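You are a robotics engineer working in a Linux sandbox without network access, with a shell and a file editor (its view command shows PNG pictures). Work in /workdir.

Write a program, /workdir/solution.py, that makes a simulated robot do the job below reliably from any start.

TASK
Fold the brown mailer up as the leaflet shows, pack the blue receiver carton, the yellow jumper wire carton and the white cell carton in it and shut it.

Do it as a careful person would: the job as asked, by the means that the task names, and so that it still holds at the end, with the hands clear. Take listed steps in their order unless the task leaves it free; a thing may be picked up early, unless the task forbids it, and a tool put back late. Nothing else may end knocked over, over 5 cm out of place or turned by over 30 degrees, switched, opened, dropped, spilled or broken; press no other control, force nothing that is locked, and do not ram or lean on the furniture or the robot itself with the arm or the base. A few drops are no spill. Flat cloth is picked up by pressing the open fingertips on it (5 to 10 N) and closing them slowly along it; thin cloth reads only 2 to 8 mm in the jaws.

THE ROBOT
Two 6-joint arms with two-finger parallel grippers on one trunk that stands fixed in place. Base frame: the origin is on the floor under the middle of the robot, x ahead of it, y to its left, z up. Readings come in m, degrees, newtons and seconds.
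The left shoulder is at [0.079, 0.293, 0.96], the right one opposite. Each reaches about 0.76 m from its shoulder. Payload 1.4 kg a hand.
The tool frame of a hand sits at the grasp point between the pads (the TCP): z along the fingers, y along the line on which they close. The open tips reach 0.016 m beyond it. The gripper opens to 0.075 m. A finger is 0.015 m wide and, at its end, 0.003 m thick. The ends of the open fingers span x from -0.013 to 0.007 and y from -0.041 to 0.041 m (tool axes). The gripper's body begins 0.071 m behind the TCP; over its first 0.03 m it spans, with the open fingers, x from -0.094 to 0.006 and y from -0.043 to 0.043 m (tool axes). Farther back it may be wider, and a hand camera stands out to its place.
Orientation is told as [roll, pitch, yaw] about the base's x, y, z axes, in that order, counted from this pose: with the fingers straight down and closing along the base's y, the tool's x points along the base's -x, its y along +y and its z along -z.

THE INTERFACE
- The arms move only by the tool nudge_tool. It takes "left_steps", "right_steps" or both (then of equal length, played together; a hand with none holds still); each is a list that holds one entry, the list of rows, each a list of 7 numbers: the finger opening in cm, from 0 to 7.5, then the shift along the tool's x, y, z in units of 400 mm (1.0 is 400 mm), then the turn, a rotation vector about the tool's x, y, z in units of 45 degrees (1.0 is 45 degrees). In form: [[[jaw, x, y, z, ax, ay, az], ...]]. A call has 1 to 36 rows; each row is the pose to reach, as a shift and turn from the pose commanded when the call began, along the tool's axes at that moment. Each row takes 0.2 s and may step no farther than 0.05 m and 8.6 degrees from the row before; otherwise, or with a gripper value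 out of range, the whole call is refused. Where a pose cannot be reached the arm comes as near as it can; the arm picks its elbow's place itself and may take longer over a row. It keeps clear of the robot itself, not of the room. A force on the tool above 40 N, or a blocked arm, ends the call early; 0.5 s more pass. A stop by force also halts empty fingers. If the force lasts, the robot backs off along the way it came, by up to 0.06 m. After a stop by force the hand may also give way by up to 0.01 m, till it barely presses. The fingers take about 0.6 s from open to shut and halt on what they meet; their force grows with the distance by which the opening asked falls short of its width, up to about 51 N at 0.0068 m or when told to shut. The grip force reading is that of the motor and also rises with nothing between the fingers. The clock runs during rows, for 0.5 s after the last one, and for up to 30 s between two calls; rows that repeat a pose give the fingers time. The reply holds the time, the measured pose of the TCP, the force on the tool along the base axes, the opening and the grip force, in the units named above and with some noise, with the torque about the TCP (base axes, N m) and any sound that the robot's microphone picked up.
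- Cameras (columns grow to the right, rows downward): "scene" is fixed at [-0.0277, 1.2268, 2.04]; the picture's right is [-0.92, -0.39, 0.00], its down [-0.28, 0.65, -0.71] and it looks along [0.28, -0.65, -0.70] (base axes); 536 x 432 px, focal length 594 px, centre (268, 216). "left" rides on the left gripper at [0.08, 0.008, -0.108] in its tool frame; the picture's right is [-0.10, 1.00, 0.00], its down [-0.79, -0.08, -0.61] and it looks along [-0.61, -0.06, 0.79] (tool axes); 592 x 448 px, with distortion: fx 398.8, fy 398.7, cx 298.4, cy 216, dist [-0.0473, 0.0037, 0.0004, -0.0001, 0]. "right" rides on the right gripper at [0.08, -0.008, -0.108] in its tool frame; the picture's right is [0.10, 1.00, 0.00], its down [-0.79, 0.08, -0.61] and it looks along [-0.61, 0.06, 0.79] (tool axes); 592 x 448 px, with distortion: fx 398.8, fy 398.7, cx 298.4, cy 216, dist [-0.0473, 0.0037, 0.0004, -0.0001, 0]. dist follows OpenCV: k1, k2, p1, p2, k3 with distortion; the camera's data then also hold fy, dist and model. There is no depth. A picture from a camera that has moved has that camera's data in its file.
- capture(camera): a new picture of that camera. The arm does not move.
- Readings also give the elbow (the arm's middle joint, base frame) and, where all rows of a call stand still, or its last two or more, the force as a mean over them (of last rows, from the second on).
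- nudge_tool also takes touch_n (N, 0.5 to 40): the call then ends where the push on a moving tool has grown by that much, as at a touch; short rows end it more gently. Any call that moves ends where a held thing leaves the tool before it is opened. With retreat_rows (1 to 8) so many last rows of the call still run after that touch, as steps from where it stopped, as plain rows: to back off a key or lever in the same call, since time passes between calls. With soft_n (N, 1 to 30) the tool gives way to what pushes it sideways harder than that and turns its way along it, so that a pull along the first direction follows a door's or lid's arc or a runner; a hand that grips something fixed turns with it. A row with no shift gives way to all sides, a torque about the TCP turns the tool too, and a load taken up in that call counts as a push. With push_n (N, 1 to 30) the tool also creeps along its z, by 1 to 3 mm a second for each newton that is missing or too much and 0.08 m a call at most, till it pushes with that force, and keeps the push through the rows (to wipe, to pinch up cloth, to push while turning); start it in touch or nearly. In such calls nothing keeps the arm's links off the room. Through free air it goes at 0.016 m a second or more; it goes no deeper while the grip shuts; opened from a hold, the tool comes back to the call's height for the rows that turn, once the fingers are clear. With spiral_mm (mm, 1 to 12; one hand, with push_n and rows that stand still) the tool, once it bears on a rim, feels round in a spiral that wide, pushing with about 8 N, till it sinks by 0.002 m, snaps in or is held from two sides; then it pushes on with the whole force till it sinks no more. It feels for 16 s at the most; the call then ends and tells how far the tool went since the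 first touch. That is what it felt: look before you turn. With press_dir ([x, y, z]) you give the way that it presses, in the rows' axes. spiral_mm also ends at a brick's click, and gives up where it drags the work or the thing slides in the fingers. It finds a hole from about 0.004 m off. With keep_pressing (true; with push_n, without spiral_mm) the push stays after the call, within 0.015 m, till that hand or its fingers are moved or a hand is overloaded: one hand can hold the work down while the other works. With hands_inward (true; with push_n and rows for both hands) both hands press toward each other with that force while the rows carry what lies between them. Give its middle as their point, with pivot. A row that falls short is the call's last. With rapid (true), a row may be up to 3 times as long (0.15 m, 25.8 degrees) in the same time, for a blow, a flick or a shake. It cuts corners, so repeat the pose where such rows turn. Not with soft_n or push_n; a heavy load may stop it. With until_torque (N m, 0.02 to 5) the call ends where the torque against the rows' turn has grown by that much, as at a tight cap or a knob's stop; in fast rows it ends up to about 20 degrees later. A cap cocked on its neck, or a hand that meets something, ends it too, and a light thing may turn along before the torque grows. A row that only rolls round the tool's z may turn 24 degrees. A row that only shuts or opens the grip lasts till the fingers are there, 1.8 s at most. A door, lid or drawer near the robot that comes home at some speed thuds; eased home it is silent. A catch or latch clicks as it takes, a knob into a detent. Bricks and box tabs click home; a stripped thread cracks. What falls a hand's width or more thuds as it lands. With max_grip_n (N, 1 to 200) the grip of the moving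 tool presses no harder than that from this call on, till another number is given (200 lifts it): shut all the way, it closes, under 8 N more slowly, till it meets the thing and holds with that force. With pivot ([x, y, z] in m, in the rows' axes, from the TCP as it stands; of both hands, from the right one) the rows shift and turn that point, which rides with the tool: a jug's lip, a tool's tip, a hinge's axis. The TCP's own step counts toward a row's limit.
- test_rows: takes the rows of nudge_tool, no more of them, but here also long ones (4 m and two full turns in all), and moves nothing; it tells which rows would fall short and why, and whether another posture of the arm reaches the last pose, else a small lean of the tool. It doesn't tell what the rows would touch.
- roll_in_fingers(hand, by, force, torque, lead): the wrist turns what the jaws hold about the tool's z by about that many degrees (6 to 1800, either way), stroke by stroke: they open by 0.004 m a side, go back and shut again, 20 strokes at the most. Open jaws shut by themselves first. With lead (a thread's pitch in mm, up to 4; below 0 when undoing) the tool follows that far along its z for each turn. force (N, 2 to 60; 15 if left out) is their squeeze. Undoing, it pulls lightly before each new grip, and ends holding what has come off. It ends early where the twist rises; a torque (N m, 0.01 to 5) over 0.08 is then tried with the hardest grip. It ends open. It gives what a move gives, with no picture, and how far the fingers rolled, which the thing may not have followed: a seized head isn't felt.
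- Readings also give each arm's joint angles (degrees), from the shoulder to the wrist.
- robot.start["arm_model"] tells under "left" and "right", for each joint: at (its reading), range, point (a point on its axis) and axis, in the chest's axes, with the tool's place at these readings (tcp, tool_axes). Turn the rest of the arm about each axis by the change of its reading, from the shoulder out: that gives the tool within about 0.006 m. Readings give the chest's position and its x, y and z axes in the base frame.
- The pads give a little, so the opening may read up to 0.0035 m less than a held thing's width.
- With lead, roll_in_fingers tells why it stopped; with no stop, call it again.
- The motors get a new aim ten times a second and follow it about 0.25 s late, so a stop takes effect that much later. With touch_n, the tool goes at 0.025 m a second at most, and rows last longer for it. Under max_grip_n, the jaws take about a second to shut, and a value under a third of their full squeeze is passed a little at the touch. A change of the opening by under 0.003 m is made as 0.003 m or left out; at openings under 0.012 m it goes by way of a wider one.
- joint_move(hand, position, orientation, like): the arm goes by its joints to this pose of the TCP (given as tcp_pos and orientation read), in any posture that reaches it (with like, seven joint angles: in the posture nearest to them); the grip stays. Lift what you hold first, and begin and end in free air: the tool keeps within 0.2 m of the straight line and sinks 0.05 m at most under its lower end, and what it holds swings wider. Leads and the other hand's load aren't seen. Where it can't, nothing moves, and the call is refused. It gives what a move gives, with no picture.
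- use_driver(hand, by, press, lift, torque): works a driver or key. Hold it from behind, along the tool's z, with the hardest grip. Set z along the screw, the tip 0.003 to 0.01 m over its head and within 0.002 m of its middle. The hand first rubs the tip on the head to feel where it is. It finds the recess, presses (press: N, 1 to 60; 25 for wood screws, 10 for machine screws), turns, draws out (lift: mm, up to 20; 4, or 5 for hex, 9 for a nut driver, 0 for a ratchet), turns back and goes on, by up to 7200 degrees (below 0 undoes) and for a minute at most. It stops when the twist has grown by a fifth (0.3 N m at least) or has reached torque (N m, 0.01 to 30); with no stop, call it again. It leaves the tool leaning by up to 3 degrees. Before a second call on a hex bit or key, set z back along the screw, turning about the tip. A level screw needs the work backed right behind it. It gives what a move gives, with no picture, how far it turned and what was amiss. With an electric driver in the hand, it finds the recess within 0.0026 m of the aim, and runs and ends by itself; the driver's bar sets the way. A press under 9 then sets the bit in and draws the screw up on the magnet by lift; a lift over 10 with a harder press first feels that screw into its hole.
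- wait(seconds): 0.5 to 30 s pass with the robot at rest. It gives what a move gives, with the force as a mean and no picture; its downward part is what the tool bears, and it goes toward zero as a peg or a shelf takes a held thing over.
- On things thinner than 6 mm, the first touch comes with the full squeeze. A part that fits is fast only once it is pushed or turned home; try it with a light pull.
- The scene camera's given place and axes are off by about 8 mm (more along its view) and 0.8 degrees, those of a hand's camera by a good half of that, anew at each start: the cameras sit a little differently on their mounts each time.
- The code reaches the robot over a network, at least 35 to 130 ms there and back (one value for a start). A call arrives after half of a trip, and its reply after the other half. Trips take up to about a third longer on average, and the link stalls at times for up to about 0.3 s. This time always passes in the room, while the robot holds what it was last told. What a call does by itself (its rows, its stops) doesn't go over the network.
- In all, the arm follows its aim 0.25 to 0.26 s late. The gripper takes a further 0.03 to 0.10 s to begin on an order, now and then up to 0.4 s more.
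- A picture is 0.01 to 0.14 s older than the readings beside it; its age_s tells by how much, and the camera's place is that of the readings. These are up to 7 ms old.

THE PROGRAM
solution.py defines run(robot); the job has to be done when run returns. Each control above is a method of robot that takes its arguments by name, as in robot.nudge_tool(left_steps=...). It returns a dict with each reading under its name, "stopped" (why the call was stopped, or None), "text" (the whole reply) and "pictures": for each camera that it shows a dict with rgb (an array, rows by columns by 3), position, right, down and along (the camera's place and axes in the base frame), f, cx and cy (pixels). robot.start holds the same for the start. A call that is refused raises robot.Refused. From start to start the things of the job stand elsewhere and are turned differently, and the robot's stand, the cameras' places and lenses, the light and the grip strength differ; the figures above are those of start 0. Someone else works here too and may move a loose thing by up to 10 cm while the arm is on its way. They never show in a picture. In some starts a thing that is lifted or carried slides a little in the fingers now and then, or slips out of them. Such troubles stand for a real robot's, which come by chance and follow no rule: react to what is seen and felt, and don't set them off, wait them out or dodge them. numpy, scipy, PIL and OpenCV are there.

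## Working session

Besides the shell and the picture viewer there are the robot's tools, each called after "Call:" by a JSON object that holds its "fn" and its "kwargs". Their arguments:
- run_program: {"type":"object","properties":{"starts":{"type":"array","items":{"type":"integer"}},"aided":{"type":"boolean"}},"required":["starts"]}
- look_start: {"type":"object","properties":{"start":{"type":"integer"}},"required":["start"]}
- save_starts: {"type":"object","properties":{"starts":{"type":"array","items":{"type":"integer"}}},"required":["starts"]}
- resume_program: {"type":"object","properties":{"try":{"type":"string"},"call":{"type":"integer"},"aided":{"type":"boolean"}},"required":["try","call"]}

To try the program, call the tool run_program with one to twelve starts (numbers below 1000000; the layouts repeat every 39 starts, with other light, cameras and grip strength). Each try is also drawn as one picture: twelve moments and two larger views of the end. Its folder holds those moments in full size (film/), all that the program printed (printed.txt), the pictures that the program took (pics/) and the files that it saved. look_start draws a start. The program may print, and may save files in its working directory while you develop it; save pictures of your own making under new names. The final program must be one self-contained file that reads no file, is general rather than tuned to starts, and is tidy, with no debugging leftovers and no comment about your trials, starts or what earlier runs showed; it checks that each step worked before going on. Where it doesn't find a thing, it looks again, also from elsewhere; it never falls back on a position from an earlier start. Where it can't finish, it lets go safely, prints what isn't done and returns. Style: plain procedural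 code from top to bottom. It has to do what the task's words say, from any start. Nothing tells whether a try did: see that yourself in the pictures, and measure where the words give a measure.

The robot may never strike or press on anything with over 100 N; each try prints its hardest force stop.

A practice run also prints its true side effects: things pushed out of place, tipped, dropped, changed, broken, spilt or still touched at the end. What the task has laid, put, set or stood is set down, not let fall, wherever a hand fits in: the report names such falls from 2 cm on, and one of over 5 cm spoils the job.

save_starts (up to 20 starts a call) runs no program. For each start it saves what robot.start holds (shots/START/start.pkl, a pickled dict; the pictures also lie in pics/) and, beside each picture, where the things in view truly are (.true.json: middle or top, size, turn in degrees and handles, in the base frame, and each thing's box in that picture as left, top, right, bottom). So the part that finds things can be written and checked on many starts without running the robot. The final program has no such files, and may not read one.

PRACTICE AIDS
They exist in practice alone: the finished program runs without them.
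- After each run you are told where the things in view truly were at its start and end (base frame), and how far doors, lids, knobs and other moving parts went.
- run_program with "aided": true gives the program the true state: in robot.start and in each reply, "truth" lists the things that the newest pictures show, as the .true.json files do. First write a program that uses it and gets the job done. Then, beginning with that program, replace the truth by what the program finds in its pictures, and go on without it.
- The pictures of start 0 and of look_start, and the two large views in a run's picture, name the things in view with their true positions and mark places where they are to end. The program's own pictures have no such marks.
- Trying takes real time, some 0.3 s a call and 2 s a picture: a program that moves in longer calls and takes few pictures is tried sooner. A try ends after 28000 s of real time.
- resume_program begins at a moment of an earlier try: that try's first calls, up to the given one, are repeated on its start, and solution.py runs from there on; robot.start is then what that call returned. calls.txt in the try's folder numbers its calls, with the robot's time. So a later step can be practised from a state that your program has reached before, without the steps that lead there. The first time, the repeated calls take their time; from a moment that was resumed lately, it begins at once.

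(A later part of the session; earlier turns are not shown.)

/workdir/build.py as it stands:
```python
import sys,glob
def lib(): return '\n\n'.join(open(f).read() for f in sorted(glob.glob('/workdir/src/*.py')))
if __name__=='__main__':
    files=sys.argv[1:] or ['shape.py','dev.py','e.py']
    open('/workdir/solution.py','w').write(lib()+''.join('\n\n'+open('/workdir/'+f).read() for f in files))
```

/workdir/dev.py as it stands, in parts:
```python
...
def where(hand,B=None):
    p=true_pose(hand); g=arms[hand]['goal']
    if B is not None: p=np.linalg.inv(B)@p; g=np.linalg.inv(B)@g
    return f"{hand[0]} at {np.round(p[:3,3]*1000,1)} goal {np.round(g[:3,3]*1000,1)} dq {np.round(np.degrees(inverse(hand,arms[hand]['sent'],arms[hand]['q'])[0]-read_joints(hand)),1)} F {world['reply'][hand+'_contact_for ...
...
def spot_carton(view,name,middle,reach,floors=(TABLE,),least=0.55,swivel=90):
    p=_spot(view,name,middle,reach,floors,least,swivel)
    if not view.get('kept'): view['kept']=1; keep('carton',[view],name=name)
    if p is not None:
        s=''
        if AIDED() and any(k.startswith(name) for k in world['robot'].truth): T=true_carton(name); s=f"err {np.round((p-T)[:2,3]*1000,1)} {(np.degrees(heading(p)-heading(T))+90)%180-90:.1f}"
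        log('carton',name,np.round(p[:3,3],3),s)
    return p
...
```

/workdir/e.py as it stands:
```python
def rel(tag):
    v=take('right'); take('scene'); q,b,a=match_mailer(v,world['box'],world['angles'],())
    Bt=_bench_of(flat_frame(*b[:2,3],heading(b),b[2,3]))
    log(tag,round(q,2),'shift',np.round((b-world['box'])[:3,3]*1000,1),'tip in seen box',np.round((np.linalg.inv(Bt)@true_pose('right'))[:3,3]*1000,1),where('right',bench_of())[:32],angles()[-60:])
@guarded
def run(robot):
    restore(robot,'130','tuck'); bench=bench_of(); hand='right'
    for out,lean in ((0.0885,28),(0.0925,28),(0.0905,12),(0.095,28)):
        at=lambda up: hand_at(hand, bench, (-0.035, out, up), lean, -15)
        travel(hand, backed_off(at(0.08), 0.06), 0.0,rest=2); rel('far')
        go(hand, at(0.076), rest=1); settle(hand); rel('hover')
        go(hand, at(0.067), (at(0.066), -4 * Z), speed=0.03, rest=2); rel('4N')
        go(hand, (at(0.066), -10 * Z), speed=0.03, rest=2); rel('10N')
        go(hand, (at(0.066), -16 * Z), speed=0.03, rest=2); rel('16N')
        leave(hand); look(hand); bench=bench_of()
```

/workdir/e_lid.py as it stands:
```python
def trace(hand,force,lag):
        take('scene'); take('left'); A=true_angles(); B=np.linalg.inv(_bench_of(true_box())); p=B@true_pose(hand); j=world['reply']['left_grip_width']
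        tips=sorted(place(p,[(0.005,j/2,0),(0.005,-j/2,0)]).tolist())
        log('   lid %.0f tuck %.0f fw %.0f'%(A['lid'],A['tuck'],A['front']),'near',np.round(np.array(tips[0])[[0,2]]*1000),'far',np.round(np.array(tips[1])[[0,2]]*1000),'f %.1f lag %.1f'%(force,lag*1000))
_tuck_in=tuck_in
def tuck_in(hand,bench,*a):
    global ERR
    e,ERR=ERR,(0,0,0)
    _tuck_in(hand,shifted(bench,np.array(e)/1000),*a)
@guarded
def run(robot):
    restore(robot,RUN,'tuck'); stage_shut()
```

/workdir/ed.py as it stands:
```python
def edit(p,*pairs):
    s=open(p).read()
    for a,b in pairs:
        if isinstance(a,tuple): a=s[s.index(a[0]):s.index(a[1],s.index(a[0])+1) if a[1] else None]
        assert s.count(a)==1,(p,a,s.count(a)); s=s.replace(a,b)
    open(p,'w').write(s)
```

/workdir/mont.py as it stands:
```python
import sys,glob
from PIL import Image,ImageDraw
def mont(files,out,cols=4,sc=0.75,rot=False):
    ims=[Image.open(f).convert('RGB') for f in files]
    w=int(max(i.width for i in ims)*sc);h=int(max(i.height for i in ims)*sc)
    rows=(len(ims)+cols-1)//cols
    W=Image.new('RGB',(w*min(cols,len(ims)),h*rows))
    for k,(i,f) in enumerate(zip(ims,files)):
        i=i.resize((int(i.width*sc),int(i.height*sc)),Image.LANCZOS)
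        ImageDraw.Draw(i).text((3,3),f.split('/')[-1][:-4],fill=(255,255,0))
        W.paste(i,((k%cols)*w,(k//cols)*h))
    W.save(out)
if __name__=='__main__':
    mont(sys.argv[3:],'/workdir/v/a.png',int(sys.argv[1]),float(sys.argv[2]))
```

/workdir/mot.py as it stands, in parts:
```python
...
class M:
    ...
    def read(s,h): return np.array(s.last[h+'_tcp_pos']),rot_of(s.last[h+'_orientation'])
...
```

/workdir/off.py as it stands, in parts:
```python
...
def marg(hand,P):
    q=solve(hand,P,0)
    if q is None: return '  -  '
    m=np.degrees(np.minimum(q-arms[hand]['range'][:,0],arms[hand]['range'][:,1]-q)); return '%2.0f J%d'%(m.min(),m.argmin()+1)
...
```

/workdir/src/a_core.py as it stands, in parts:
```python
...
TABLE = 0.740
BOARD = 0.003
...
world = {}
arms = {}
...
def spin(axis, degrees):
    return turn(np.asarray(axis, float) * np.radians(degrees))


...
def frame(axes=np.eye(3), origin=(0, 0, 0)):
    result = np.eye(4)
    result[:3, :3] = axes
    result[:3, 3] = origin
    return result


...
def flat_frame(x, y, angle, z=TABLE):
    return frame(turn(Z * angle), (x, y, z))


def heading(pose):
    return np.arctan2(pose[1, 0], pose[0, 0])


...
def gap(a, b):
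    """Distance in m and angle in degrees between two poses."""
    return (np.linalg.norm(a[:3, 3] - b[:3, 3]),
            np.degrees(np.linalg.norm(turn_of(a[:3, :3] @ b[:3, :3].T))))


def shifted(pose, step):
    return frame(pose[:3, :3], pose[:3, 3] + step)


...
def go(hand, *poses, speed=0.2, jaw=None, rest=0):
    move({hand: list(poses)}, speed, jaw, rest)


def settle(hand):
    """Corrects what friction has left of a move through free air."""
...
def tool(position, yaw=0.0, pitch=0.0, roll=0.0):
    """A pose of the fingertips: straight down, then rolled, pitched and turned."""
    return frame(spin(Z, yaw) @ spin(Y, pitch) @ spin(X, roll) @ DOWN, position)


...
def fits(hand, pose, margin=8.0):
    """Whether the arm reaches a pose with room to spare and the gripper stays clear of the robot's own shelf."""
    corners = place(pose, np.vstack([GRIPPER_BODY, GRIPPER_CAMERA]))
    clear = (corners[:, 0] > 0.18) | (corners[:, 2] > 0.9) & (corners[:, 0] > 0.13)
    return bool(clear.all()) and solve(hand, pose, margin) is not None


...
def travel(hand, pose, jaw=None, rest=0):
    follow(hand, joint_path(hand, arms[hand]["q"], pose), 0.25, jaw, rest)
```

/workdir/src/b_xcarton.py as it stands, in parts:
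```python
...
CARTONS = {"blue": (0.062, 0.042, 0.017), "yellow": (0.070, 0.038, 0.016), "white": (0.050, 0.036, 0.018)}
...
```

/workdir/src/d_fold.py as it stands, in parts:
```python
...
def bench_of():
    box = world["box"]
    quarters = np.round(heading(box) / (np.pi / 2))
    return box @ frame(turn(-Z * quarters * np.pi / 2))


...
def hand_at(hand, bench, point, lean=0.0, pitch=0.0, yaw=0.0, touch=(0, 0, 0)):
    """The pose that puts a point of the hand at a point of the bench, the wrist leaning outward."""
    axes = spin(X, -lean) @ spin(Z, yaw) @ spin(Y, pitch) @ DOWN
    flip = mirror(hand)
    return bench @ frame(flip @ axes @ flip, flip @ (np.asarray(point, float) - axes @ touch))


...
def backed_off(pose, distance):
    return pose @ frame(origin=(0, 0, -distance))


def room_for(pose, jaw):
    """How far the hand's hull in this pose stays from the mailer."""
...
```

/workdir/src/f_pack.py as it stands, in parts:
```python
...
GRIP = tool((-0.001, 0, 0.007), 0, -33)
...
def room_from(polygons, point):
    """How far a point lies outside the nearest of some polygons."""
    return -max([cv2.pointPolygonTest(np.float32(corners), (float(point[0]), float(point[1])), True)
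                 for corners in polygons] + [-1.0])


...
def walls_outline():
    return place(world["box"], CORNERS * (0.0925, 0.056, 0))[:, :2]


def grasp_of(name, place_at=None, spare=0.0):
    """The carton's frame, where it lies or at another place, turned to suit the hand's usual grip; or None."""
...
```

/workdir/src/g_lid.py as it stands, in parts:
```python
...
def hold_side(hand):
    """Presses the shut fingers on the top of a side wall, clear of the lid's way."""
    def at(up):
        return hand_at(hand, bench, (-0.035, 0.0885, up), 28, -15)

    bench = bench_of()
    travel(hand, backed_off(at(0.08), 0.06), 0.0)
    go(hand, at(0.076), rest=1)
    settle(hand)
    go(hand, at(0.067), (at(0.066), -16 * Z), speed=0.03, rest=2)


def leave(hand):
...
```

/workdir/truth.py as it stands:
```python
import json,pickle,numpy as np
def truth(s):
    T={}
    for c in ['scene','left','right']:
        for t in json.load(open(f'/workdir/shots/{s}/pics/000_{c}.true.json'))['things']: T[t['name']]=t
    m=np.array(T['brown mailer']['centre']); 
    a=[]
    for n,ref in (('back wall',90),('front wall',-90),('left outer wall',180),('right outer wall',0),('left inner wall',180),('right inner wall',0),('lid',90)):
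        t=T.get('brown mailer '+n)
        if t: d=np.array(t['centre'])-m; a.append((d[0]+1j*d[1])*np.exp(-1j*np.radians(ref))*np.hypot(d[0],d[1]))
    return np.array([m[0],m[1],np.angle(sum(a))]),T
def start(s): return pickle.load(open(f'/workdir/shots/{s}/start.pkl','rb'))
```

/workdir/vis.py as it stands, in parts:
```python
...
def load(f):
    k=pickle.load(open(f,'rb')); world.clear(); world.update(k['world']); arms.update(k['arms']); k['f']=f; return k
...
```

```bash
cd /workdir && cat off.py; cat o43.py | head -30; sed -n 1,33p src/d_fold.py; sed -n 78,330p src/d_fold.py
```

```text
import build,types
def log(*a): pass
exec(build.lib())
from truth import truth,start
np.set_printoptions(precision=2,suppress=True,linewidth=200)
def begin(s):
    d=start(s); world.clear(); arms.clear(); set_up(types.SimpleNamespace(start=d)); return {n:view_of(n,d['pictures'][n]) for n in d['pictures']}
import pickle,re
exec(open('/workdir/shape.py').read())
def ck(run,name):
    import glob
    n,w,a=pickle.load(open(glob.glob(f'/workdir/runs/{run if isinstance(run,str) else "%03d_*"%run}/ck_{name}.pkl')[0],'rb')); world.update(w); arms.update(a)
def marg(hand,P):
    q=solve(hand,P,0)
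    if q is None: return '  -  '
    m=np.degrees(np.minimum(q-arms[hand]['range'][:,0],arms[hand]['range'][:,1]-q)); return '%2.0f J%d'%(m.min(),m.argmin()+1)
BOXED={'front':89,'back':89}
for s in '+-': BOXED.update({'front ear'+s:90,'back ear'+s:90,'outer'+s:90,'top'+s:80,'inner'+s:100})
# blank placement on all layouts, also displaced (kinematic)
import sys
ARG=sys.argv[1:]
exec(open('dry.py').read().split("if __name__")[0])
EV=[]
def log(*a):
    if a[0]=='stroke': EV.append(''.join(h[0] for h in a[1]))
def clear_cartons(): pass
rng=np.random.default_rng(int(ARG[0]))
for s in map(int,ARG):
    out=[]
    for k in range(3):
        begin(s); world['robot']=Fake(); REC.clear(); EV.clear(); CQ.clear()
        m,T=truth(s); world['box']=flat_frame(*m); world['cartons']={}
        for n in CARTONS:
            t=[v for k,v in T.items() if k.startswith(n)]
            if t: world['cartons'][n]=flat_frame(*t[0]['centre'][:2],np.radians(t[0]['yaw']+90))
        choose_place()
        a=rng.uniform(0,6.3); d=np.array([abs(np.cos(a))*0.7,np.sin(a),0])*0.1*(k>0); world['box']=shifted(world['box'],d)
        try:
            for h in HANDS: travel(h,park_pose(h))
            place_blank()
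        except Exception as e: EV.append('FAIL '+repr(e)[:30]+str(world['box'][:2,3]))
        R=[v for kk,v in REC.items() if 'stroke' in kk]
        out.append(' '.join(EV)+(' J%d A%.3f E%d'%(min(r['J'][0] for r in R),min(r['A'][0] for r in R),min(r['E'][0] for r in R)) if R else ''))
    print(s,' | '.join(out),flush=True)
# ----------------------------------------------------------------- folding
# A bench frame stands on the table under the mailer with x ahead. Points on it are told as
# (ahead, outward, up), outward being the side of the hand concerned.

OTHER = {"left": "right", "right": "left"}
SIGN = {"left": "-", "right": "+"}


def bench_of():
    box = world["box"]
    quarters = np.round(heading(box) / (np.pi / 2))
    return box @ frame(turn(-Z * quarters * np.pi / 2))


def mirror(hand):
    return np.diag([1.0, -SIDE[hand], 1.0])


def hand_at(hand, bench, point, lean=0.0, pitch=0.0, yaw=0.0, touch=(0, 0, 0)):
    """The pose that puts a point of the hand at a point of the bench, the wrist leaning outward."""
    axes = spin(X, -lean) @ spin(Z, yaw) @ spin(Y, pitch) @ DOWN
    flip = mirror(hand)
    return bench @ frame(flip @ axes @ flip, flip @ (np.asarray(point, float) - axes @ touch))


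def push(hand, bench, inward=0.0, down=0.0):
    return bench[:3, :3] @ mirror(hand) @ (0, -inward, -down)


def backed_off(pose, distance):
    return pose @ frame(origin=(0, 0, -distance))


def withdraw():
    """Takes both hands off the work, the way their fingers point."""
    for hand in HANDS:
        synchronise(hand)
        pose, width = arms[hand]["goal"], world["reply"][hand + "_grip_width"]
        if pose[2, 3] < TABLE + 0.17 or room_for(pose, width) < 0.03:
            with suppress(Hindered):
                if not (hand == "right" and world["carrying"]):
                    go(hand, pose, jaw=min(0.075, width + 0.025 * (width > 0.001)), rest=2)
                go(hand, backed_off(shifted(pose, 0.01 * Z), 0.07), speed=0.08)
    world["holder"] = None


def recover():
    """Takes both hands off the work and back to their sides."""
    for _ in range(3):
        with suppress(Hindered):
            withdraw()
            return stand_by(*HANDS)
    raise Unfinished("the hands can't get clear of the work")


def look(hand, *panels):
    """Finds the mailer anew, and the angles of these panels; where a hand doesn't see it, the other one looks."""
    if locate(hand, panels):
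        return
    free_front()
    for looker in (OTHER[hand], hand):
        travel_round(OTHER[looker], park_pose(OTHER[looker]))
        stand_by(looker)
        if locate(looker, panels):
            return stand_by(*HANDS)
    raise Unfinished("the mailer is lost from sight")


def angle_of(panel):
    return world["angles"].get(panel, 0.0)


def work(hand, step, panels, least=0, done=None):
    """Does a step and looks at the panels that it moves, until the first of them is folded far enough."""
    if (hand, step.__name__) in world["done"]:
        return
    for _ in range(4):
        try:
            step(hand)
            stand_by(hand)
        except Hindered:
            log("HINDERED", step.__name__, sys.exc_info()[1])
            recover()
        look(hand, *panels)
        if done() if done else angle_of(panels[0]) >= least:
            world["done"].append((hand, step.__name__))
            return
        log("AGAIN", step.__name__)
    raise Unfinished(f"the mailer's panel '{panels[0]}' doesn't stay folded")


def on_arc(hinge, radius, angle, ahead=0.0, proud=0.004):
    """A point just outside a panel that turns up about a crease which runs ahead."""
    cos, sin = np.cos(np.radians(angle)), np.sin(np.radians(angle))
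    return ahead, hinge + radius * cos + proud * sin, BOARD / 2 + radius * sin - proud * cos


def hold_down(hand, bench, point, lean, pitch):
    """Presses the shut fingers on the card and leaves them there."""
    def at(height):
        return hand_at(hand, bench, (*point, height), lean, pitch)

    travel(hand, at(0.08), 0.0, rest=2)
    go(hand, at(0.015), rest=1)
    go(hand, at(0.005), (at(0.004), -16 * Z), speed=0.04, rest=2)


def let_go(hand, high=0.08):
    pose = arms[hand]["goal"]
    go(hand, pose, shifted(pose, 0.02 * Z), speed=0.05)
    go(hand, shifted(pose, high * Z))


def get_under_tuck(hand, bench):
    """Lifts the tuck's cut edge by friction, then tips the outer finger under it."""
    def at(out, up, lean=4.6, pitch=0.0, yaw=-8.0):
        return hand_at(hand, bench, (0, 0.2815 + out, up), lean, pitch, yaw, (-0.005, 0.0375, 0))

    travel(hand, at(0.010, 0.06), 0.075, rest=2)
    go(hand, at(0.010, 0.01), rest=2)
    settle(hand)
    go(hand, at(0.008, 0.001), (at(0.006, 0), push(hand, bench, 0, 4)), speed=0.03, rest=1)
    force = push(hand, bench, 5.5, 0)
    go(hand, (at(0, 0), push(hand, bench, 4, 4)), (at(0, 0), push(hand, bench, 7, 4)), (at(0, 0), force), speed=0.03, rest=1)
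    go(hand, (at(-0.001, 0.018), force), speed=0.03, rest=1)
    go(hand, (at(-0.001, 0.018, pitch=-30), force), (at(-0.001, 0.018, 20, -30, 0), force),
       (at(-0.001, 0.018, 40, -30, 0), 0.7 * force), at(-0.014, 0.016, 50, -15, 0), speed=0.03, rest=1)


def swing_way(hand, bench, angle):
    """The way in which a panel with a crease that runs ahead is pushed at this angle."""
    return push(hand, bench, np.sin(np.radians(angle)), -np.cos(np.radians(angle)))


def swing(hand, stages, force, limit=9.0, within=0.007):
    """Follows a panel through stages (pose, way to push, opening), with as much force as it takes to keep up."""
    for pose, along, jaw in stages:
        for _ in range(4):
            go(hand, (pose, force * along), speed=0.06, jaw=jaw, rest=1)
            lag = (pose - true_pose(hand))[:3, 3] @ along
            trace(hand, force, lag)
            levers = jacobian_at(hand, arms[hand]["q"])[:3].T @ along
            before, force = force, np.clip(force + 0.7 * lag / np.sum(levers ** 2 / STIFFNESS), 0, limit)
            if lag < within or before == limit:
                break
    return force


# ----------------------------------------------------- front and back walls
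# The blank is first turned until its lid points to the left.

PRESS_SPOTS = np.array([(x * side, y, 0) for side in (1, -1)
                        for x, y in ((0.11, -0.083), (0.125, 0), (0.11, 0.083), (0.105, 0.175), (0.19, 0))])
BLANK_MIDDLE = np.array([0.0, 0.05, 0.0])


def turning_path(blank, count=25):
    """Poses that turn the blank about its own middle while they take it to the work place."""
    angle = heading(blank) - 2 * np.pi * (heading(blank) > np.radians(150))
    begin, end = place(blank, BLANK_MIDDLE)[:2], world["place"] + BLANK_MIDDLE[:2]
    return [flat_frame(*(begin + share * (end - begin)), angle * (1 - share)) @ frame(origin=-BLANK_MIDDLE)
            for share in np.linspace(0, 1, count)]


def pressing_pose(hand, blank, spot, height):
    point = place(blank, spot)
    pitch = np.interp(point[0], (0.28, 0.34, 0.5, 0.6), (5, -12, -15, -35))
    return hand_at(hand, flat_frame(*point[:2], 0), (0, 0, height), 20, pitch)


def spots_for(path):
    """A spot of the blank for each hand, as far apart as the hands can follow along a path; or None."""
    stages = path[0], path[len(path) // 2], path[-1]
    points = np.array([place(blank, PRESS_SPOTS) for blank in stages])
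    usable = {hand: [i for i, spot in enumerate(PRESS_SPOTS) if points[:, i, 0].min() > world["near"] + 0.02
                     and all(can_press(hand, pressing_pose(hand, blank, spot, up)) for blank in stages for up in (0.003, 0.07))]
              for hand in HANDS}
    pairs = [(np.clip(points[:, i, 1] - points[:, j, 1], 0, 0.24).min() - 0.3 * np.abs(points[:, (i, j), 0] - 0.42).max(), i, j)
             for i in usable["left"] for j in usable["right"] if (points[:, i, 1] - points[:, j, 1]).min() > 0.14]
    return dict(zip(HANDS, PRESS_SPOTS[list(max(pairs)[1:])])) if pairs else None


def stroke(path, spots):
    """Slides the flat blank along a path under shut fingers that press on spots of it."""
    def at(hand, blank, height=0.003):
        return pressing_pose(hand, blank, spots[hand], height)

    def pulled(hand, a, b):
        step = (at(hand, b) - at(hand, a))[:3, 3]
        return at(hand, b), 9 * (0.6 * step / (np.linalg.norm(step) + 1e-4) - Z)

    log("stroke", spots)
    for hand in sorted(HANDS, key=lambda hand: hand in spots):
        travel(hand, at(hand, path[0], 0.07) if hand in spots else park_pose(hand), 0.0)
    move({hand: [at(hand, path[0], 0.015)] for hand in spots}, rest=1)
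    move({hand: [at(hand, path[0], 0.004), (at(hand, path[0]), -9 * Z)] for hand in spots}, 0.04, rest=2)
    move({hand: [pulled(hand, a, b) for a, b in zip(path, path[1:])] for hand in spots}, 0.3, rest=2)
    move({hand: [(at(hand, path[-1]), -2 * Z), at(hand, path[-1], 0.02), at(hand, path[-1], 0.07)] for hand in spots}, 0.08)
    world["box"] = path[-1]


def turn_blank():
    """As long a stroke toward the work place as both hands can make, or else a straight one with the nearer hand."""
    box = world["box"]
    whole = turning_path(box)
    turns = max(1, np.ceil(abs(wrap(heading(whole[1]) - heading(box))) * 24 / np.radians(48)))
    for count in (turns, turns + 1, 2 * turns + 1):
        path = turning_path(box, int(16 * count + 1))[:17]
        spots = spots_for(path)
        if spots:
            break
    else:
        step = 0.06 * unit(place(whole[-1], BLANK_MIDDLE) - place(box, BLANK_MIDDLE))
        path = [shifted(box, share * step) for share in np.linspace(0, 1, 9)]
        spots = {"left" if box[1, 3] > 0 else "right": np.zeros(3)}
    stroke(path, spots)
    stand_by(*HANDS)
    look("right")


def blank_in_place():
    return np.linalg.norm(world["box"][:2, 3] - world["place"]) < 0.018 and abs(heading(world["box"])) < np.radians(9)


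def wall_stage(hand, bench, angle, ahead, leans):
    """The shut fingers on the outside of the front or back wall."""
    pose = hand_at(hand, bench, on_arc(0.054, 0.05, angle, ahead), np.clip(115 - angle, *leans), -10)
    return pose, swing_way(hand, bench, angle), 0.0


def place_blank():
    """Makes room for the folding and brings the flat blank to the work place."""
    for _ in range(9):
        if blank_in_place():
            return
        try:
            clear_cartons()
            turn_blank()
        except Hindered:
            log("HINDERED place", sys.exc_info()[1])
            recover()
            look("right")
    raise Unfinished("the blank can't be slid to the work place")


def raise_back_wall(hand):
    """Swings lid and back wall up by the tuck's edge, then folds the wall well past upright and holds it there."""
    def edge(angle, out=0.0):
        return hand_at(hand, bench, on_arc(0.054, 0.213 + out, angle, 0, 0.0015), 48, -15, 0, (0, 0.0375, 0))

    def stage(angle):
        return wall_stage(hand, bench, angle, 0, (25, 65))

    if angle_of("back") < 6:
        place_blank()
    bench, begin = bench_of(), max(5.0, angle_of("back") - 6)
    hold_down("right", bench, (0, 0.035), 52, -10)
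    if angle_of("back") < 6:
        get_under_tuck(hand, bench)
    else:
        travel(hand, edge(begin, 0.05))
    go(hand, *[edge(angle) for angle in np.linspace(begin, 115, 12)], speed=0.1, rest=3)
    mark("raised", hand)
    go(hand, *[edge(angle) for angle in np.linspace(115, 44, 6)], edge(44, 0.04), speed=0.1)
    go(hand, hand_at(hand, bench, (0, 0.26, 0.09), 55, -12), jaw=0.0, rest=3)
    go(hand, backed_off(stage(42)[0], 0.1), stage(42)[0], speed=0.1)
    swing(hand, [stage(angle) for angle in (55, 70, 85, 100, 112, 124, 134, 142, 148, 152)], 1, 9)
    mark("over", hand)
    for _ in range(4):
        ask("wait", seconds=30)
    go(hand, *[stage(angle)[0] for angle in np.linspace(135, 66, 8)], backed_off(stage(66)[0], 0.08), speed=0.08)
    world["angles"]["back"] = 80.0
    let_go("right", 0.05)
    go(hand, hand_at(hand, bench, (-0.02, 0.22, 0.12), 30, -10))
    stand_by("right")


def raise_front_wall(hand):
    """Tips the blank by its lid to get the fingers under the front wall, and folds that like the back wall."""
    def lid(angle, radius=0.195):
        return hand_at("left", bench, on_arc(0.054, radius, angle, 0, -0.004), 0, -10)

    def stage(angle):
        return wall_stage(hand, bench, angle, 0.04, (55, 62))

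    def low(out, up):
```

```bash
cd /workdir && cat > o44.py <<'EOF'
exec(open('off.py').read())
import glob
def loadk(run,k):
    d=pickle.load(open(glob.glob(f'/workdir/runs/{run}*/k{k:03d}.pkl')[0],'rb')); world.update(d['world']); arms.update(d['arms']); return d
d=loadk('130_start410',67)
print(world['cartons'].keys(), [(n,p[:2,3],np.degrees(heading(p))) for n,p in world['cartons'].items()], world['box'][:2,3], world['near'],world['far'],world['right'], world['angles'])
lying=world['cartons']['blue']
for spare in (0,0.004,0.012):
  print('spare',spare)
  for y in np.arange(-0.25,-0.10,0.02):
    s=''
    for x in np.arange(0.25,0.6,0.02):
        s+=' #' if grasp_of('blue',(x,y),spare) is not None else ' .'
    print('%.2f'%y,s)
for half in (0,180):
  for x in (0.3,0.35,0.4,0.45,0.5):
    c=flat_frame(x,-0.15,heading(lying))@frame(spin(Z,half))
    print(half,x,[ (marg('right',shifted(c@GRIP,(0,0,h))),fits('right',shifted(c@GRIP,(0,0,h)),0),round(room_for(shifted(c@GRIP,(0,0,h)),0.075),3)) for h in (0,0.045,0.09)])
EOF
python3 o44.py
```

```text
dict_keys(['blue']) [('blue', array([ 0.43, -0.13]), np.float64(-49.00000000000001))] [0.42 0.07] 0.36418003598434784 0.736196387370575 -0.15 {'back': 89.0, 'front': 89.0, 'tuck': np.float64(5.489716849849407), 'back ear+': 89.5, 'front ear+': 89.5, 'outer+': 89.6, 'top+': 84.0, 'inner+': 96.0, 'back ear-': 89.5, 'front ear-': 89.5, 'outer-': 89.6, 'top-': 84.0, 'inner-': 96.0}
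spare 0
-0.25  . . . # # # # # # # # # # # # # # #
-0.23  . . . # # # # # # # # # # # # # # #
-0.21  . . . # # # # # # # # # # # # # . #
-0.19  . . . # # # # # # # # # # # . . . .
-0.17  . . . # # # # # # # . . . . . . . .
-0.15  # # . # # # # # # . . . . . . . . .
-0.13  # # # # # # # . . . . . . . . . . .
-0.11  # # # # # # . . . . . . . . . . . .
spare 0.004
-0.25  . . . . # # # # # # # # # # # # # #
-0.23  . . . . # # # # # # # # # # # # # #
-0.21  . . . . # # # # # # # # # # # . . .
-0.19  . . . . # # # # # # # # # # . . . .
-0.17  . . . . # # # # # # . . . . . . . .
-0.15  # . . . # # # # . . . . . . . . . .
-0.13  # # # . # # . . . . . . . . . . . .
-0.11  # # # # # . . . . . . . . . . . . .
spare 0.012
-0.25  . . . . # # # # # # # # # # # # # #
-0.23  . . . . # # # # # # # # # # # # # #
-0.21  . . . . # # # # # # # # # # . . . .
-0.19  . . . . # # # # # # # # # . . . . .
-0.17  . . . . # # # # # . . . . . . . . .
-0.15  . . . . # # # . . . . . . . . . . .
-0.13  . . . . # . . . . . . . . . . . . .
-0.11  . # # . . . . . . . . . . . . . . .
0 0.3 [('23 J6', False, np.float64(0.066)), ('23 J6', False, np.float64(0.079)), ('23 J6', True, np.float64(0.102))]
0 0.35 [('31 J6', True, np.float64(0.042)), ('31 J6', True, np.float64(0.058)), ('31 J6', True, np.float64(0.08))]
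0 0.4 [('37 J6', True, np.float64(0.018)), ('37 J6', True, np.float64(0.035)), ('37 J6', True, np.float64(0.047))]
0 0.45 [('41 J6', True, np.float64(0.0)), ('41 J6', True, np.float64(0.01)), ('41 J6', True, np.float64(0.011))]
0 0.5 [('45 J6', True, np.float64(0.0)), ('45 J6', True, np.float64(0.0)), ('38 J4', True, np.float64(0.0))]
180 0.3 [(' 4 J6', True, np.float64(0.079)), (' 4 J6', True, np.float64(0.095)), (' 4 J6', True, np.float64(0.109))]
180 0.35 [(' 0 J6', True, np.float64(0.073)), (' 0 J6', True, np.float64(0.084)), (' 0 J6', True, np.float64(0.085))]
180 0.4 [('  -  ', False, np.float64(0.047)), ('  -  ', False, np.float64(0.048)), ('  -  ', False, np.float64(0.051))]
180 0.45 [('  -  ', False, np.float64(0.024)), ('  -  ', False, np.float64(0.024)), ('  -  ', False, np.float64(0.035))]
180 0.5 [('  -  ', False, np.float64(0.046)), ('  -  ', False, np.float64(0.045)), ('  -  ', False, np.float64(0.057))]
```

```bash
cd /workdir && ls runs/130_start410/*.png | tail -8; python3 mont.py 3 1.0 runs/130_start410/s068_fail_s.png runs/130_start410/s069_fail_l.png runs/130_start410/s070_fail_r.png; grep -n "def bring_mailer" -B2 -A45 src/*.py
```

```text
runs/130_start410/s064_look_s.png
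runs/130_start410/s065_carton_r.png
runs/130_start410/s066_look_r.png
runs/130_start410/s066_look_s.png
runs/130_start410/s067_carton_r.png
runs/130_start410/s068_fail_s.png
runs/130_start410/s069_fail_l.png
runs/130_start410/s070_fail_r.png
src/e_sides.py-242-
src/e_sides.py-243-
src/e_sides.py:244:def bring_mailer(x, y, out):
src/e_sides.py-245-    """Takes the mailer to a place with whichever hand can do that, and lets go."""
src/e_sides.py-246-    boxes = world["box"], flat_frame(x, y, -np.pi / 2)
src/e_sides.py-247-    ways = [(hand, aside) for hand in HANDS for aside in (out, 0.01, -0.03) if reaches_front(hand, aside, *boxes)]
src/e_sides.py-248-    hand, out = (ways or [("left", out)])[0]
src/e_sides.py-249-    travel_round(OTHER[hand], park_pose(OTHER[hand]))
src/e_sides.py-250-    hold_front(hand, x, y, out)
src/e_sides.py-251-    free_front()
src/e_sides.py-252-    look(hand)
src/e_sides.py-253-
src/e_sides.py-254-
src/e_sides.py-255-def free_front():
src/e_sides.py-256-    hand, world["holder"] = world["holder"], None
src/e_sides.py-257-    if hand:
src/e_sides.py-258-        pose = arms[hand]["goal"]
src/e_sides.py-259-        go(hand, pose, rest=1)
src/e_sides.py-260-        go(hand, pose, jaw=0.036, rest=2)
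src/e_sides.py-261-        go(hand, backed_off(shifted(pose, 0.03 * Z), 0.07), speed=0.12)
src/e_sides.py-262-        stand_by(hand)
src/e_sides.py-263-
src/e_sides.py-264-
src/e_sides.py-265-def stands_at(x, y, within, degrees):
src/e_sides.py-266-    distance, angle = gap(world["box"], flat_frame(x, y, -np.pi / 2))
src/e_sides.py-267-    return distance < within and angle < degrees
src/e_sides.py-268-
src/e_sides.py-269-
src/e_sides.py-270-def held_for(hand):
src/e_sides.py-271-    """Has the other hand hold the mailer where this hand's work is within reach; gives the bench frame."""
src/e_sides.py-272-    x, y, out = HOLDS[hand][len(world["rolled"]) == 2]
src/e_sides.py-273-    for _ in range(4):
src/e_sides.py-274-        gripping = world["holder"] == OTHER[hand] and world["reply"][OTHER[hand] + "_grip_width"] > 0.0008
src/e_sides.py-275-        if gripping and stands_at(x, y, 0.02, 7):
src/e_sides.py-276-            return bench_of()
src/e_sides.py-277-        if world["holder"]:
src/e_sides.py-278-            free_front()
src/e_sides.py-279-            look(hand)
src/e_sides.py-280-        if not stands_at(x, y, 0.2, 30) or not reaches_front(OTHER[hand], out, world["box"]):
src/e_sides.py-281-            bring_mailer(x, y, 0.01)
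src/e_sides.py-282-        hold_front(OTHER[hand], x, y, out)
src/e_sides.py-283-        stand_by(hand)
src/e_sides.py-284-        look(hand)
src/e_sides.py-285-    raise Hindered("the mailer can't be brought to the work place")
src/e_sides.py-286-
src/e_sides.py-287-
src/e_sides.py-288-def fold_side(hand):
src/e_sides.py-289-    sign = SIGN[hand]
```

View /workdir/v/a.png

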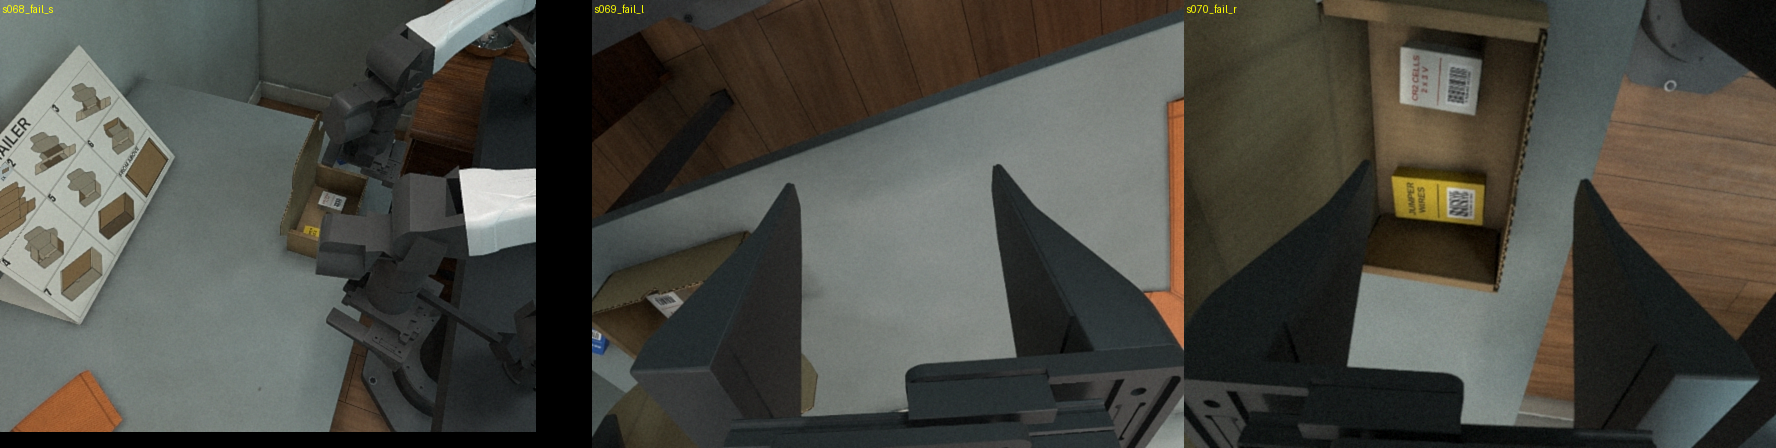

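```bash
cd /workdir && nproc && cat > o45.py <<'EOF'
exec(open('off.py').read())
import glob,sys
from multiprocessing import Pool
SC=[]
def log(*a):
    if a[0]=='  carton': SC.append(a[2])
def one(f):
    try: d=pickle.load(open(f,'rb'))
    except Exception: return None
    if d['tag']!='carton': return None
    world.update(d['world']); arms.update(d['arms'])
    if len(world.get('rolled',[]))<2: return None
    P=bench_of() @ tool((-0.033, -0.052, 0.14), 90, 0, -6)
    if gap(P,arms['right']['goal'])[0]>0.02: return None
    view=d['views'][0]; s=f[5:]+' packed '+''.join(n[0] for n in world['packed'])+' uns '+d['name'][0]
    for name in CARTONS:
        s+=' | '+name[0]
        for rise,sw in ((0,24),(0,90),(0.01,90),(0.018,90)):
            SC.clear(); p=spot_carton(view,name,world['box'][:2,3],0.075,[TABLE+BOARD+rise],0.3,sw)
            ins=p is not None and room_from([walls_outline()],p[:2,3])<-0.012
            s+=' %.2f%s'%(SC[0] if SC else 0,'*' if ins else ' ')
    return s
fs=sorted(f for r in sys.argv[1:] for f in glob.glob(f'runs/{r}_*/k0[4-9]*.pkl'))
with Pool(4) as p:
    for s in p.imap(one,fs):
        if s: print(s,flush=True)
EOF
ls runs | grep -E "^1(2[0-9]|3)" | sed 's/_.*//' | uniq -c; ls runs/12[0-8]*/k050.pkl 2>/dev/null | wc -l
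```

```text
2
     12 120
      1 121
      1 122
      1 123
      1 124
      1 125
      1 126
      1 127
      1 128
     12 129
      3 130
      1 131
      1 132
      1 133
      1 134
12
```

```bash
cd /workdir && python3 mont.py 2 1.2 runs/129_start406/pics/653_right.png runs/129_start406/film.png 2>&1 | tail -1; grep -n "" runs/129_start406/calls.txt | sed -n 600,660p | cut -c1-150
```

```text
600:600 1338.1 s joint_move
601:601 1339.2 s nudge_tool
602:602 1340.8 s nudge_tool
603:603 1342.7 s nudge_tool
604:604 1345.7 s nudge_tool
605:605 1345.8 s capture
606:606 1345.8 s capture
607:607 1349.5 s nudge_tool
608:608 1355.9 s nudge_tool
609:609 1356.0 s capture
610:610 1356.1 s capture
611:611 1357.1 s capture
612:612 1365.9 s nudge_tool
613:613 1369.0 s nudge_tool
614:614 1369.0 s capture
615:615 1369.1 s capture
616:616 1372.9 s nudge_tool
617:617 1374.7 s nudge_tool
618:618 1375.9 s nudge_tool
619:619 1377.0 s nudge_tool
620:620 1380.2 s nudge_tool
621:621 1382.6 s nudge_tool
622:622 1383.8 s nudge_tool
623:623 1385.0 s nudge_tool
624:624 1386.2 s nudge_tool
625:625 1387.3 s nudge_tool
626:626 1389.1 s nudge_tool
627:627 1392.4 s nudge_tool
628:628 1392.5 s capture
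629:629 1392.5 s capture
630:630 1396.9 s nudge_tool
631:631 1399.3 s nudge_tool
632:632 1400.5 s nudge_tool
633:633 1401.7 s nudge_tool
634:634 1402.8 s nudge_tool
635:635 1404.1 s nudge_tool
636:636 1405.0 s nudge_tool
637:637 1406.0 s nudge_tool
638:638 1407.0 s nudge_tool
639:639 1408.0 s nudge_tool
640:640 1409.2 s nudge_tool
641:641 1410.1 s nudge_tool
642:642 1411.1 s nudge_tool
643:643 1412.1 s nudge_tool
644:644 1413.1 s nudge_tool
645:645 1414.0 s nudge_tool
646:646 1415.0 s nudge_tool
647:647 1416.0 s nudge_tool
648:648 1417.0 s nudge_tool
649:649 1418.0 s nudge_tool
650:650 1418.9 s nudge_tool
651:651 1439.5 s wait
652:652 1442.5 s nudge_tool
653:653 1447.7 s nudge_tool
654:654 1447.7 s capture
655:655 1447.8 s capture
656:656 1453.8 s nudge_tool
657:657 1455.4 s nudge_tool
658:658 1457.0 s nudge_tool
659:659 1460.5 s nudge_tool
660:660 1460.6 s capture
```

```bash
cd /workdir && python3 - <<'EOF'
from ed import edit
edit('src/g_lid.py',('''    def at(up):
        return hand_at(hand, bench, (-0.035, 0.0885, up), 28, -15)

    bench = bench_of()
    travel(hand, backed_off(at(0.08), 0.06), 0.0)
    go(hand, at(0.076), rest=1)
    settle(hand)
    go(hand, at(0.067), (at(0.066), -16 * Z), speed=0.03, rest=2)
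''','''    def at(up):
        return hand_at(hand, bench, (-0.035, 0.093, up), 28, -15)

    bench = bench_of()
    travel(hand, backed_off(at(0.08), 0.06), 0.0)
    go(hand, at(0.076), rest=1)
    settle(hand)
    go(hand, at(0.067), (at(0.066), -16 * Z), speed=0.03, rest=2)
    log("hold", where(hand, bench))
'''))
EOF
(echo "RUN='130';ERR=(3,0,4)"; cat e_lid.py) > e.py; python3 build.py; (timeout 1500 python3 o45.py 120 130 > o45.txt 2>&1 &) ; cat ll.sh; cat runs/134*/log.txt | head -60
```

```text
cut -c1-160 $(ls -d runs/* | tail -1)/log.txt | grep -v "  fit\|^l[0-9]\|    l at\|^restored" | tail -n +${1:-1} | head -${2:-70}
restored 916 0.1
far 0.98 shift [ 2.2 -0.5 -2.3] tip in seen box [ -53.6 -115.2  132.6] r at [ -50.7 -116.2  130.3] goal rlwg=95 row=90 rwt=81 tf=48 | [0.442, 0.147, 0.741] -89.0 t0
hover 0.97 shift [ 2.5 -0.3 -0.3] tip in seen box [-37.5 -87.3  76.6] r at [-34.4 -88.   76.3] goal [- rlwg=95 row=90 rwt=81 tf=48 | [0.442, 0.147, 0.741] -89.0 t0
4N 0.98 shift [ 0.8 -1.6 -3.4] tip in seen box [-39.1 -84.8  68.8] r at [-37.5 -86.9  65.5] goal [- rlwg=95 row=90 rwt=81 tf=48 | [0.442, 0.147, 0.741] -89.0 t0
10N 0.98 shift [-0.2 -2.6 -5.7] tip in seen box [-39.1 -83.   68.1] r at [-38.4 -86.   62.4] goal [- rlwg=95 row=90 rwt=81 tf=48 | [0.442, 0.147, 0.741] -89.0 t0
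16N 0.97 shift [-3.3 -4.1 -8.6] tip in seen box [-38.4 -82.4  67.3] r at [-40.7 -86.9  58.7] goal [- rlwg=95 row=90 rwt=90 tf=48 | [0.442, 0.147, 0.742] -89.0 t0
  fit 0.98
look r   err [ 1.6 -0.8] -0.3 moved [-0. -4.]
far 0.98 shift [ 1.   0.7 -2.1] tip in seen box [ -53.8 -117.9  133.5] r at [ -51.7 -117.6  131.3] goal rlwg=95 row=90 rwt=90 tf=48 | [0.441, 0.145, 0.741] -89.0 t0
hover 0.97 shift [ 1.4  0.2 -0.4] tip in seen box [-36.  -92.4  76.5] r at [-34.4 -92.2  76.1] goal [- rlwg=95 row=90 rwt=90 tf=48 | [0.441, 0.145, 0.741] -89.0 t0
4N 0.98 shift [ 0.2 -0.6 -4.3] tip in seen box [-36.2 -91.5  72.1] r at [-35.2 -92.3  67.8] goal [- rlwg=95 row=90 rwt=90 tf=48 | [0.441, 0.145, 0.741] -89.0 t0
10N 0.98 shift [-1.  -0.9 -6.6] tip in seen box [-36.5 -91.1  72.7] r at [-36.5 -92.4  66. ] goal [- rlwg=95 row=90 rwt=90 tf=48 | [0.441, 0.145, 0.741] -89.0 t0
16N 0.94 shift [-4.8 -2.9 -7.3] tip in seen box [-34.6 -90.   71.2] r at [-38.5 -93.1  63.9] goal [- rlwg=95 row=90 rwt=90 tf=48 | [0.441, 0.145, 0.741] -89.0 t0
  fit 0.98
look r   err [ 1.6 -0.4] -0.2 moved [-0.  0.]
far 0.97 shift [ 1.9 -2.1 -3.3] tip in seen box [ -53.  -101.   140.9] r at [ -50.5 -103.5  137.6] goal rlwg=95 row=90 rwt=90 tf=48 | [0.441, 0.145, 0.741] -89.0 t0
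hover 0.96 shift [ 8.   5.6 -1.1] tip in seen box [-47.7 -90.2  79.3] r at [-34.3 -87.4  78.2] goal [- rlwg=95 row=90 rwt=90 tf=48 | [0.447, 0.152, 0.741] -86.0 t0
4N 0.96 shift [ 6.5  5.5 -4.4] tip in seen box [-49.5 -91.8  72.3] r at [-37.4 -89.1  67.9] goal [- rlwg=95 row=90 rwt=90 tf=48 | [0.447, 0.152, 0.741] -86.0 t0
10N 0.98 shift [ 5.6  5.5 -6.4] tip in seen box [-49.6 -91.2  72.6] r at [-38.4 -88.6  66.2] goal [- rlwg=95 row=90 rwt=90 tf=48 | [0.447, 0.152, 0.741] -86.0 t0
16N 0.91 shift [ 3.8  4.3 -6.3] tip in seen box [-48.2 -90.6  71.1] r at [-39.1 -88.9  64.8] goal [- rlwg=95 row=90 rwt=90 tf=48 | [0.447, 0.152, 0.741] -86.0 t0
  fit 0.99
look r   err [2.  0.2] -0.2 moved [6. 8.]
far 0.97 shift [ 3.8 -2.5 -2.5] tip in seen box [ -54.3 -117.3  134.2] r at [ -50.7 -120.1  131.7] goal rlwg=95 row=90 rwt=90 tf=48 | [0.447, 0.153, 0.741] -86.0 t0
hover 0.97 shift [ 1.3 -0.8 -1.9] tip in seen box [-37.  -93.6  77. ] r at [-35.1 -94.7  75.2] goal [- rlwg=95 row=90 rwt=90 tf=48 | [0.447, 0.153, 0.741] -86.0 t0
4N 0.97 shift [ 0.6 -1.4 -4.3] tip in seen box [-35.5 -91.8  72.3] r at [-34.5 -93.4  68. ] goal [- rlwg=95 row=90 rwt=90 tf=48 | [0.447, 0.153, 0.741] -86.0 t0
10N 0.97 shift [-0.6 -2.1 -6.2] tip in seen box [-35.3 -91.7  72.4] r at [-35.5 -94.   66.2] goal [- rlwg=95 row=90 rwt=90 tf=48 | [0.447, 0.153, 0.741] -86.0 t0
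16N 0.92 shift [-4.5 -3.9 -7.3] tip in seen box [-33.7 -90.7  71.1] r at [-37.8 -94.5  63.9] goal [- rlwg=95 row=90 rwt=90 tf=48 | [0.447, 0.153, 0.741] -86.0 t0
  fit 0.99
look r   err [0.6 1. ] 0.1 moved [-1.  1.]
```

Call:
{"fn": "resume_program", "kwargs": {"try": "130_start404", "call": 916, "aided": true}}

```text
start 404: the program ran to its end; ended at 2114 s after 80 calls; force stops 0; side effects: none; picture: runs/135_start404/film.png
truly, at the start (base frame, m): brown mailer middle [0.461, 0.131, 0.741], turned -64.0 degrees; blue receiver carton middle [0.37, -0.072, 0.748], turned -121.0 degrees; brown mailer inside top [0.465, 0.133, 0.743], turned -64.0 degrees; yellow jumper wire carton middle [0.376, -0.158, 0.748], turned 55.0 degrees; white cell carton middle [0.508, -0.149, 0.749], turned 51.0 degrees; brown mailer left front ear middle [0.337, 0.194, 0.741], turned to -0.0 degrees (shut 90.0, open 0.0); brown mailer left outer wall middle [0.407, 0.241, 0.741], turned to -0.0 degrees (shut 90.0, open 0.0); brown mailer front wall middle [0.385, 0.094, 0.741], turned to 0.0 degrees (shut 90.0, open 0.0); brown mailer left wall top middle [0.392, 0.272, 0.741], turned to 0.0 degrees (shut 90.0, open 0.0); brown mailer left inner wall middle [0.376, 0.303, 0.741], turned to 0.0 degrees (shut 90.0, open 0.0); brown mailer left back ear middle [0.487, 0.268, 0.741], turned to 0.0 degrees (shut 90.0, open 0.0); brown mailer right front ear middle [0.435, -0.006, 0.741], turned to -0.0 degrees (shut 90.0, open 0.0); brown mailer back wall middle [0.538, 0.169, 0.741], turned to -0.0 degrees (shut 90.0, open 0.0); brown mailer right outer wall middle [0.515, 0.021, 0.741], turned to -0.0 degrees (shut 90.0, open 0.0); brown mailer right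 wall top middle [0.531, -0.01, 0.741], turned to 0.0 degrees (shut 90.0, open 0.0); brown mailer right inner wall middle [0.546, -0.041, 0.741], turned to 0.0 degrees (shut 90.0, open 0.0)
truly, at the end (base frame, m): brown mailer right wall top middle [0.445, 0.06, 0.805], turned to 82.9 degrees (shut 90.0, open 0.0); brown mailer left wall top middle [0.441, 0.235, 0.805], turned to 89.2 degrees (shut 90.0, open 0.0); brown mailer right outer wall middle [0.445, 0.057, 0.773], turned to 89.6 degrees (shut 90.0, open 0.0); brown mailer left outer wall middle [0.441, 0.239, 0.773], turned to 89.6 degrees (shut 90.0, open 0.0); brown mailer right inner wall middle [0.445, 0.064, 0.774], turned to 96.8 degrees (shut 90.0, open 0.0); brown mailer left lid wing middle [0.442, 0.228, 0.779], turned to 89.0 degrees (shut 90.0, open 0.0); brown mailer right lid wing middle [0.446, 0.07, 0.779], turned to 95.0 degrees (shut 90.0, open 0.0); brown mailer left inner wall middle [0.441, 0.232, 0.774], turned to 90.2 degrees (shut 90.0, open 0.0); brown mailer lid middle [0.443, 0.148, 0.802], turned to 91.4 degrees (shut 90.0, open 0.0); brown mailer front wall middle [0.388, 0.146, 0.773], turned to 89.4 degrees (shut 90.0, open 0.0); brown mailer tuck flap middle [0.391, 0.147, 0.772], turned to 88.2 degrees (shut 90.0, open 0.0); brown mailer back wall middle [0.496, 0.149, 0.773], turned to 91.0 degrees (shut 90.0, open 0.0)
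truly, parts that move: brown mailer left front ear turns from 90 (shut) to 0 (open) degrees: -0 at the start, -0 to -0 on the way, -0 at the end; brown mailer left outer wall turns from 90 (shut) to 0 (open) degrees: -0 at the start, -0 to 89.6 on the way, 89.6 at the end; brown mailer front wall turns from 90 (shut) to 0 (open) degrees: 0 at the start, 0 to 89.5 on the way, 89.4 at the end; brown mailer left wall top turns from 90 (shut) to 0 (open) degrees: 0 at the start, 0 to 89.2 on the way, 89.2 at the end; brown mailer left inner wall turns from 90 (shut) to 0 (open) degrees: 0 at the start, 0 to 90.2 on the way, 90.2 at the end; brown mailer left back ear turns from 90 (shut) to 0 (open) degrees: 0 at the start, 0 to 89.5 on the way, 89.5 at the end; brown mailer right front ear turns from 90 (shut) to 0 (open) degrees: -0 at the start, -0 to 90.1 on the way, 90.1 at the end; brown mailer back wall turns from 90 (shut) to 0 (open) degrees: -0 at the start, -0 to 91.2 on the way, 91 at the end
```

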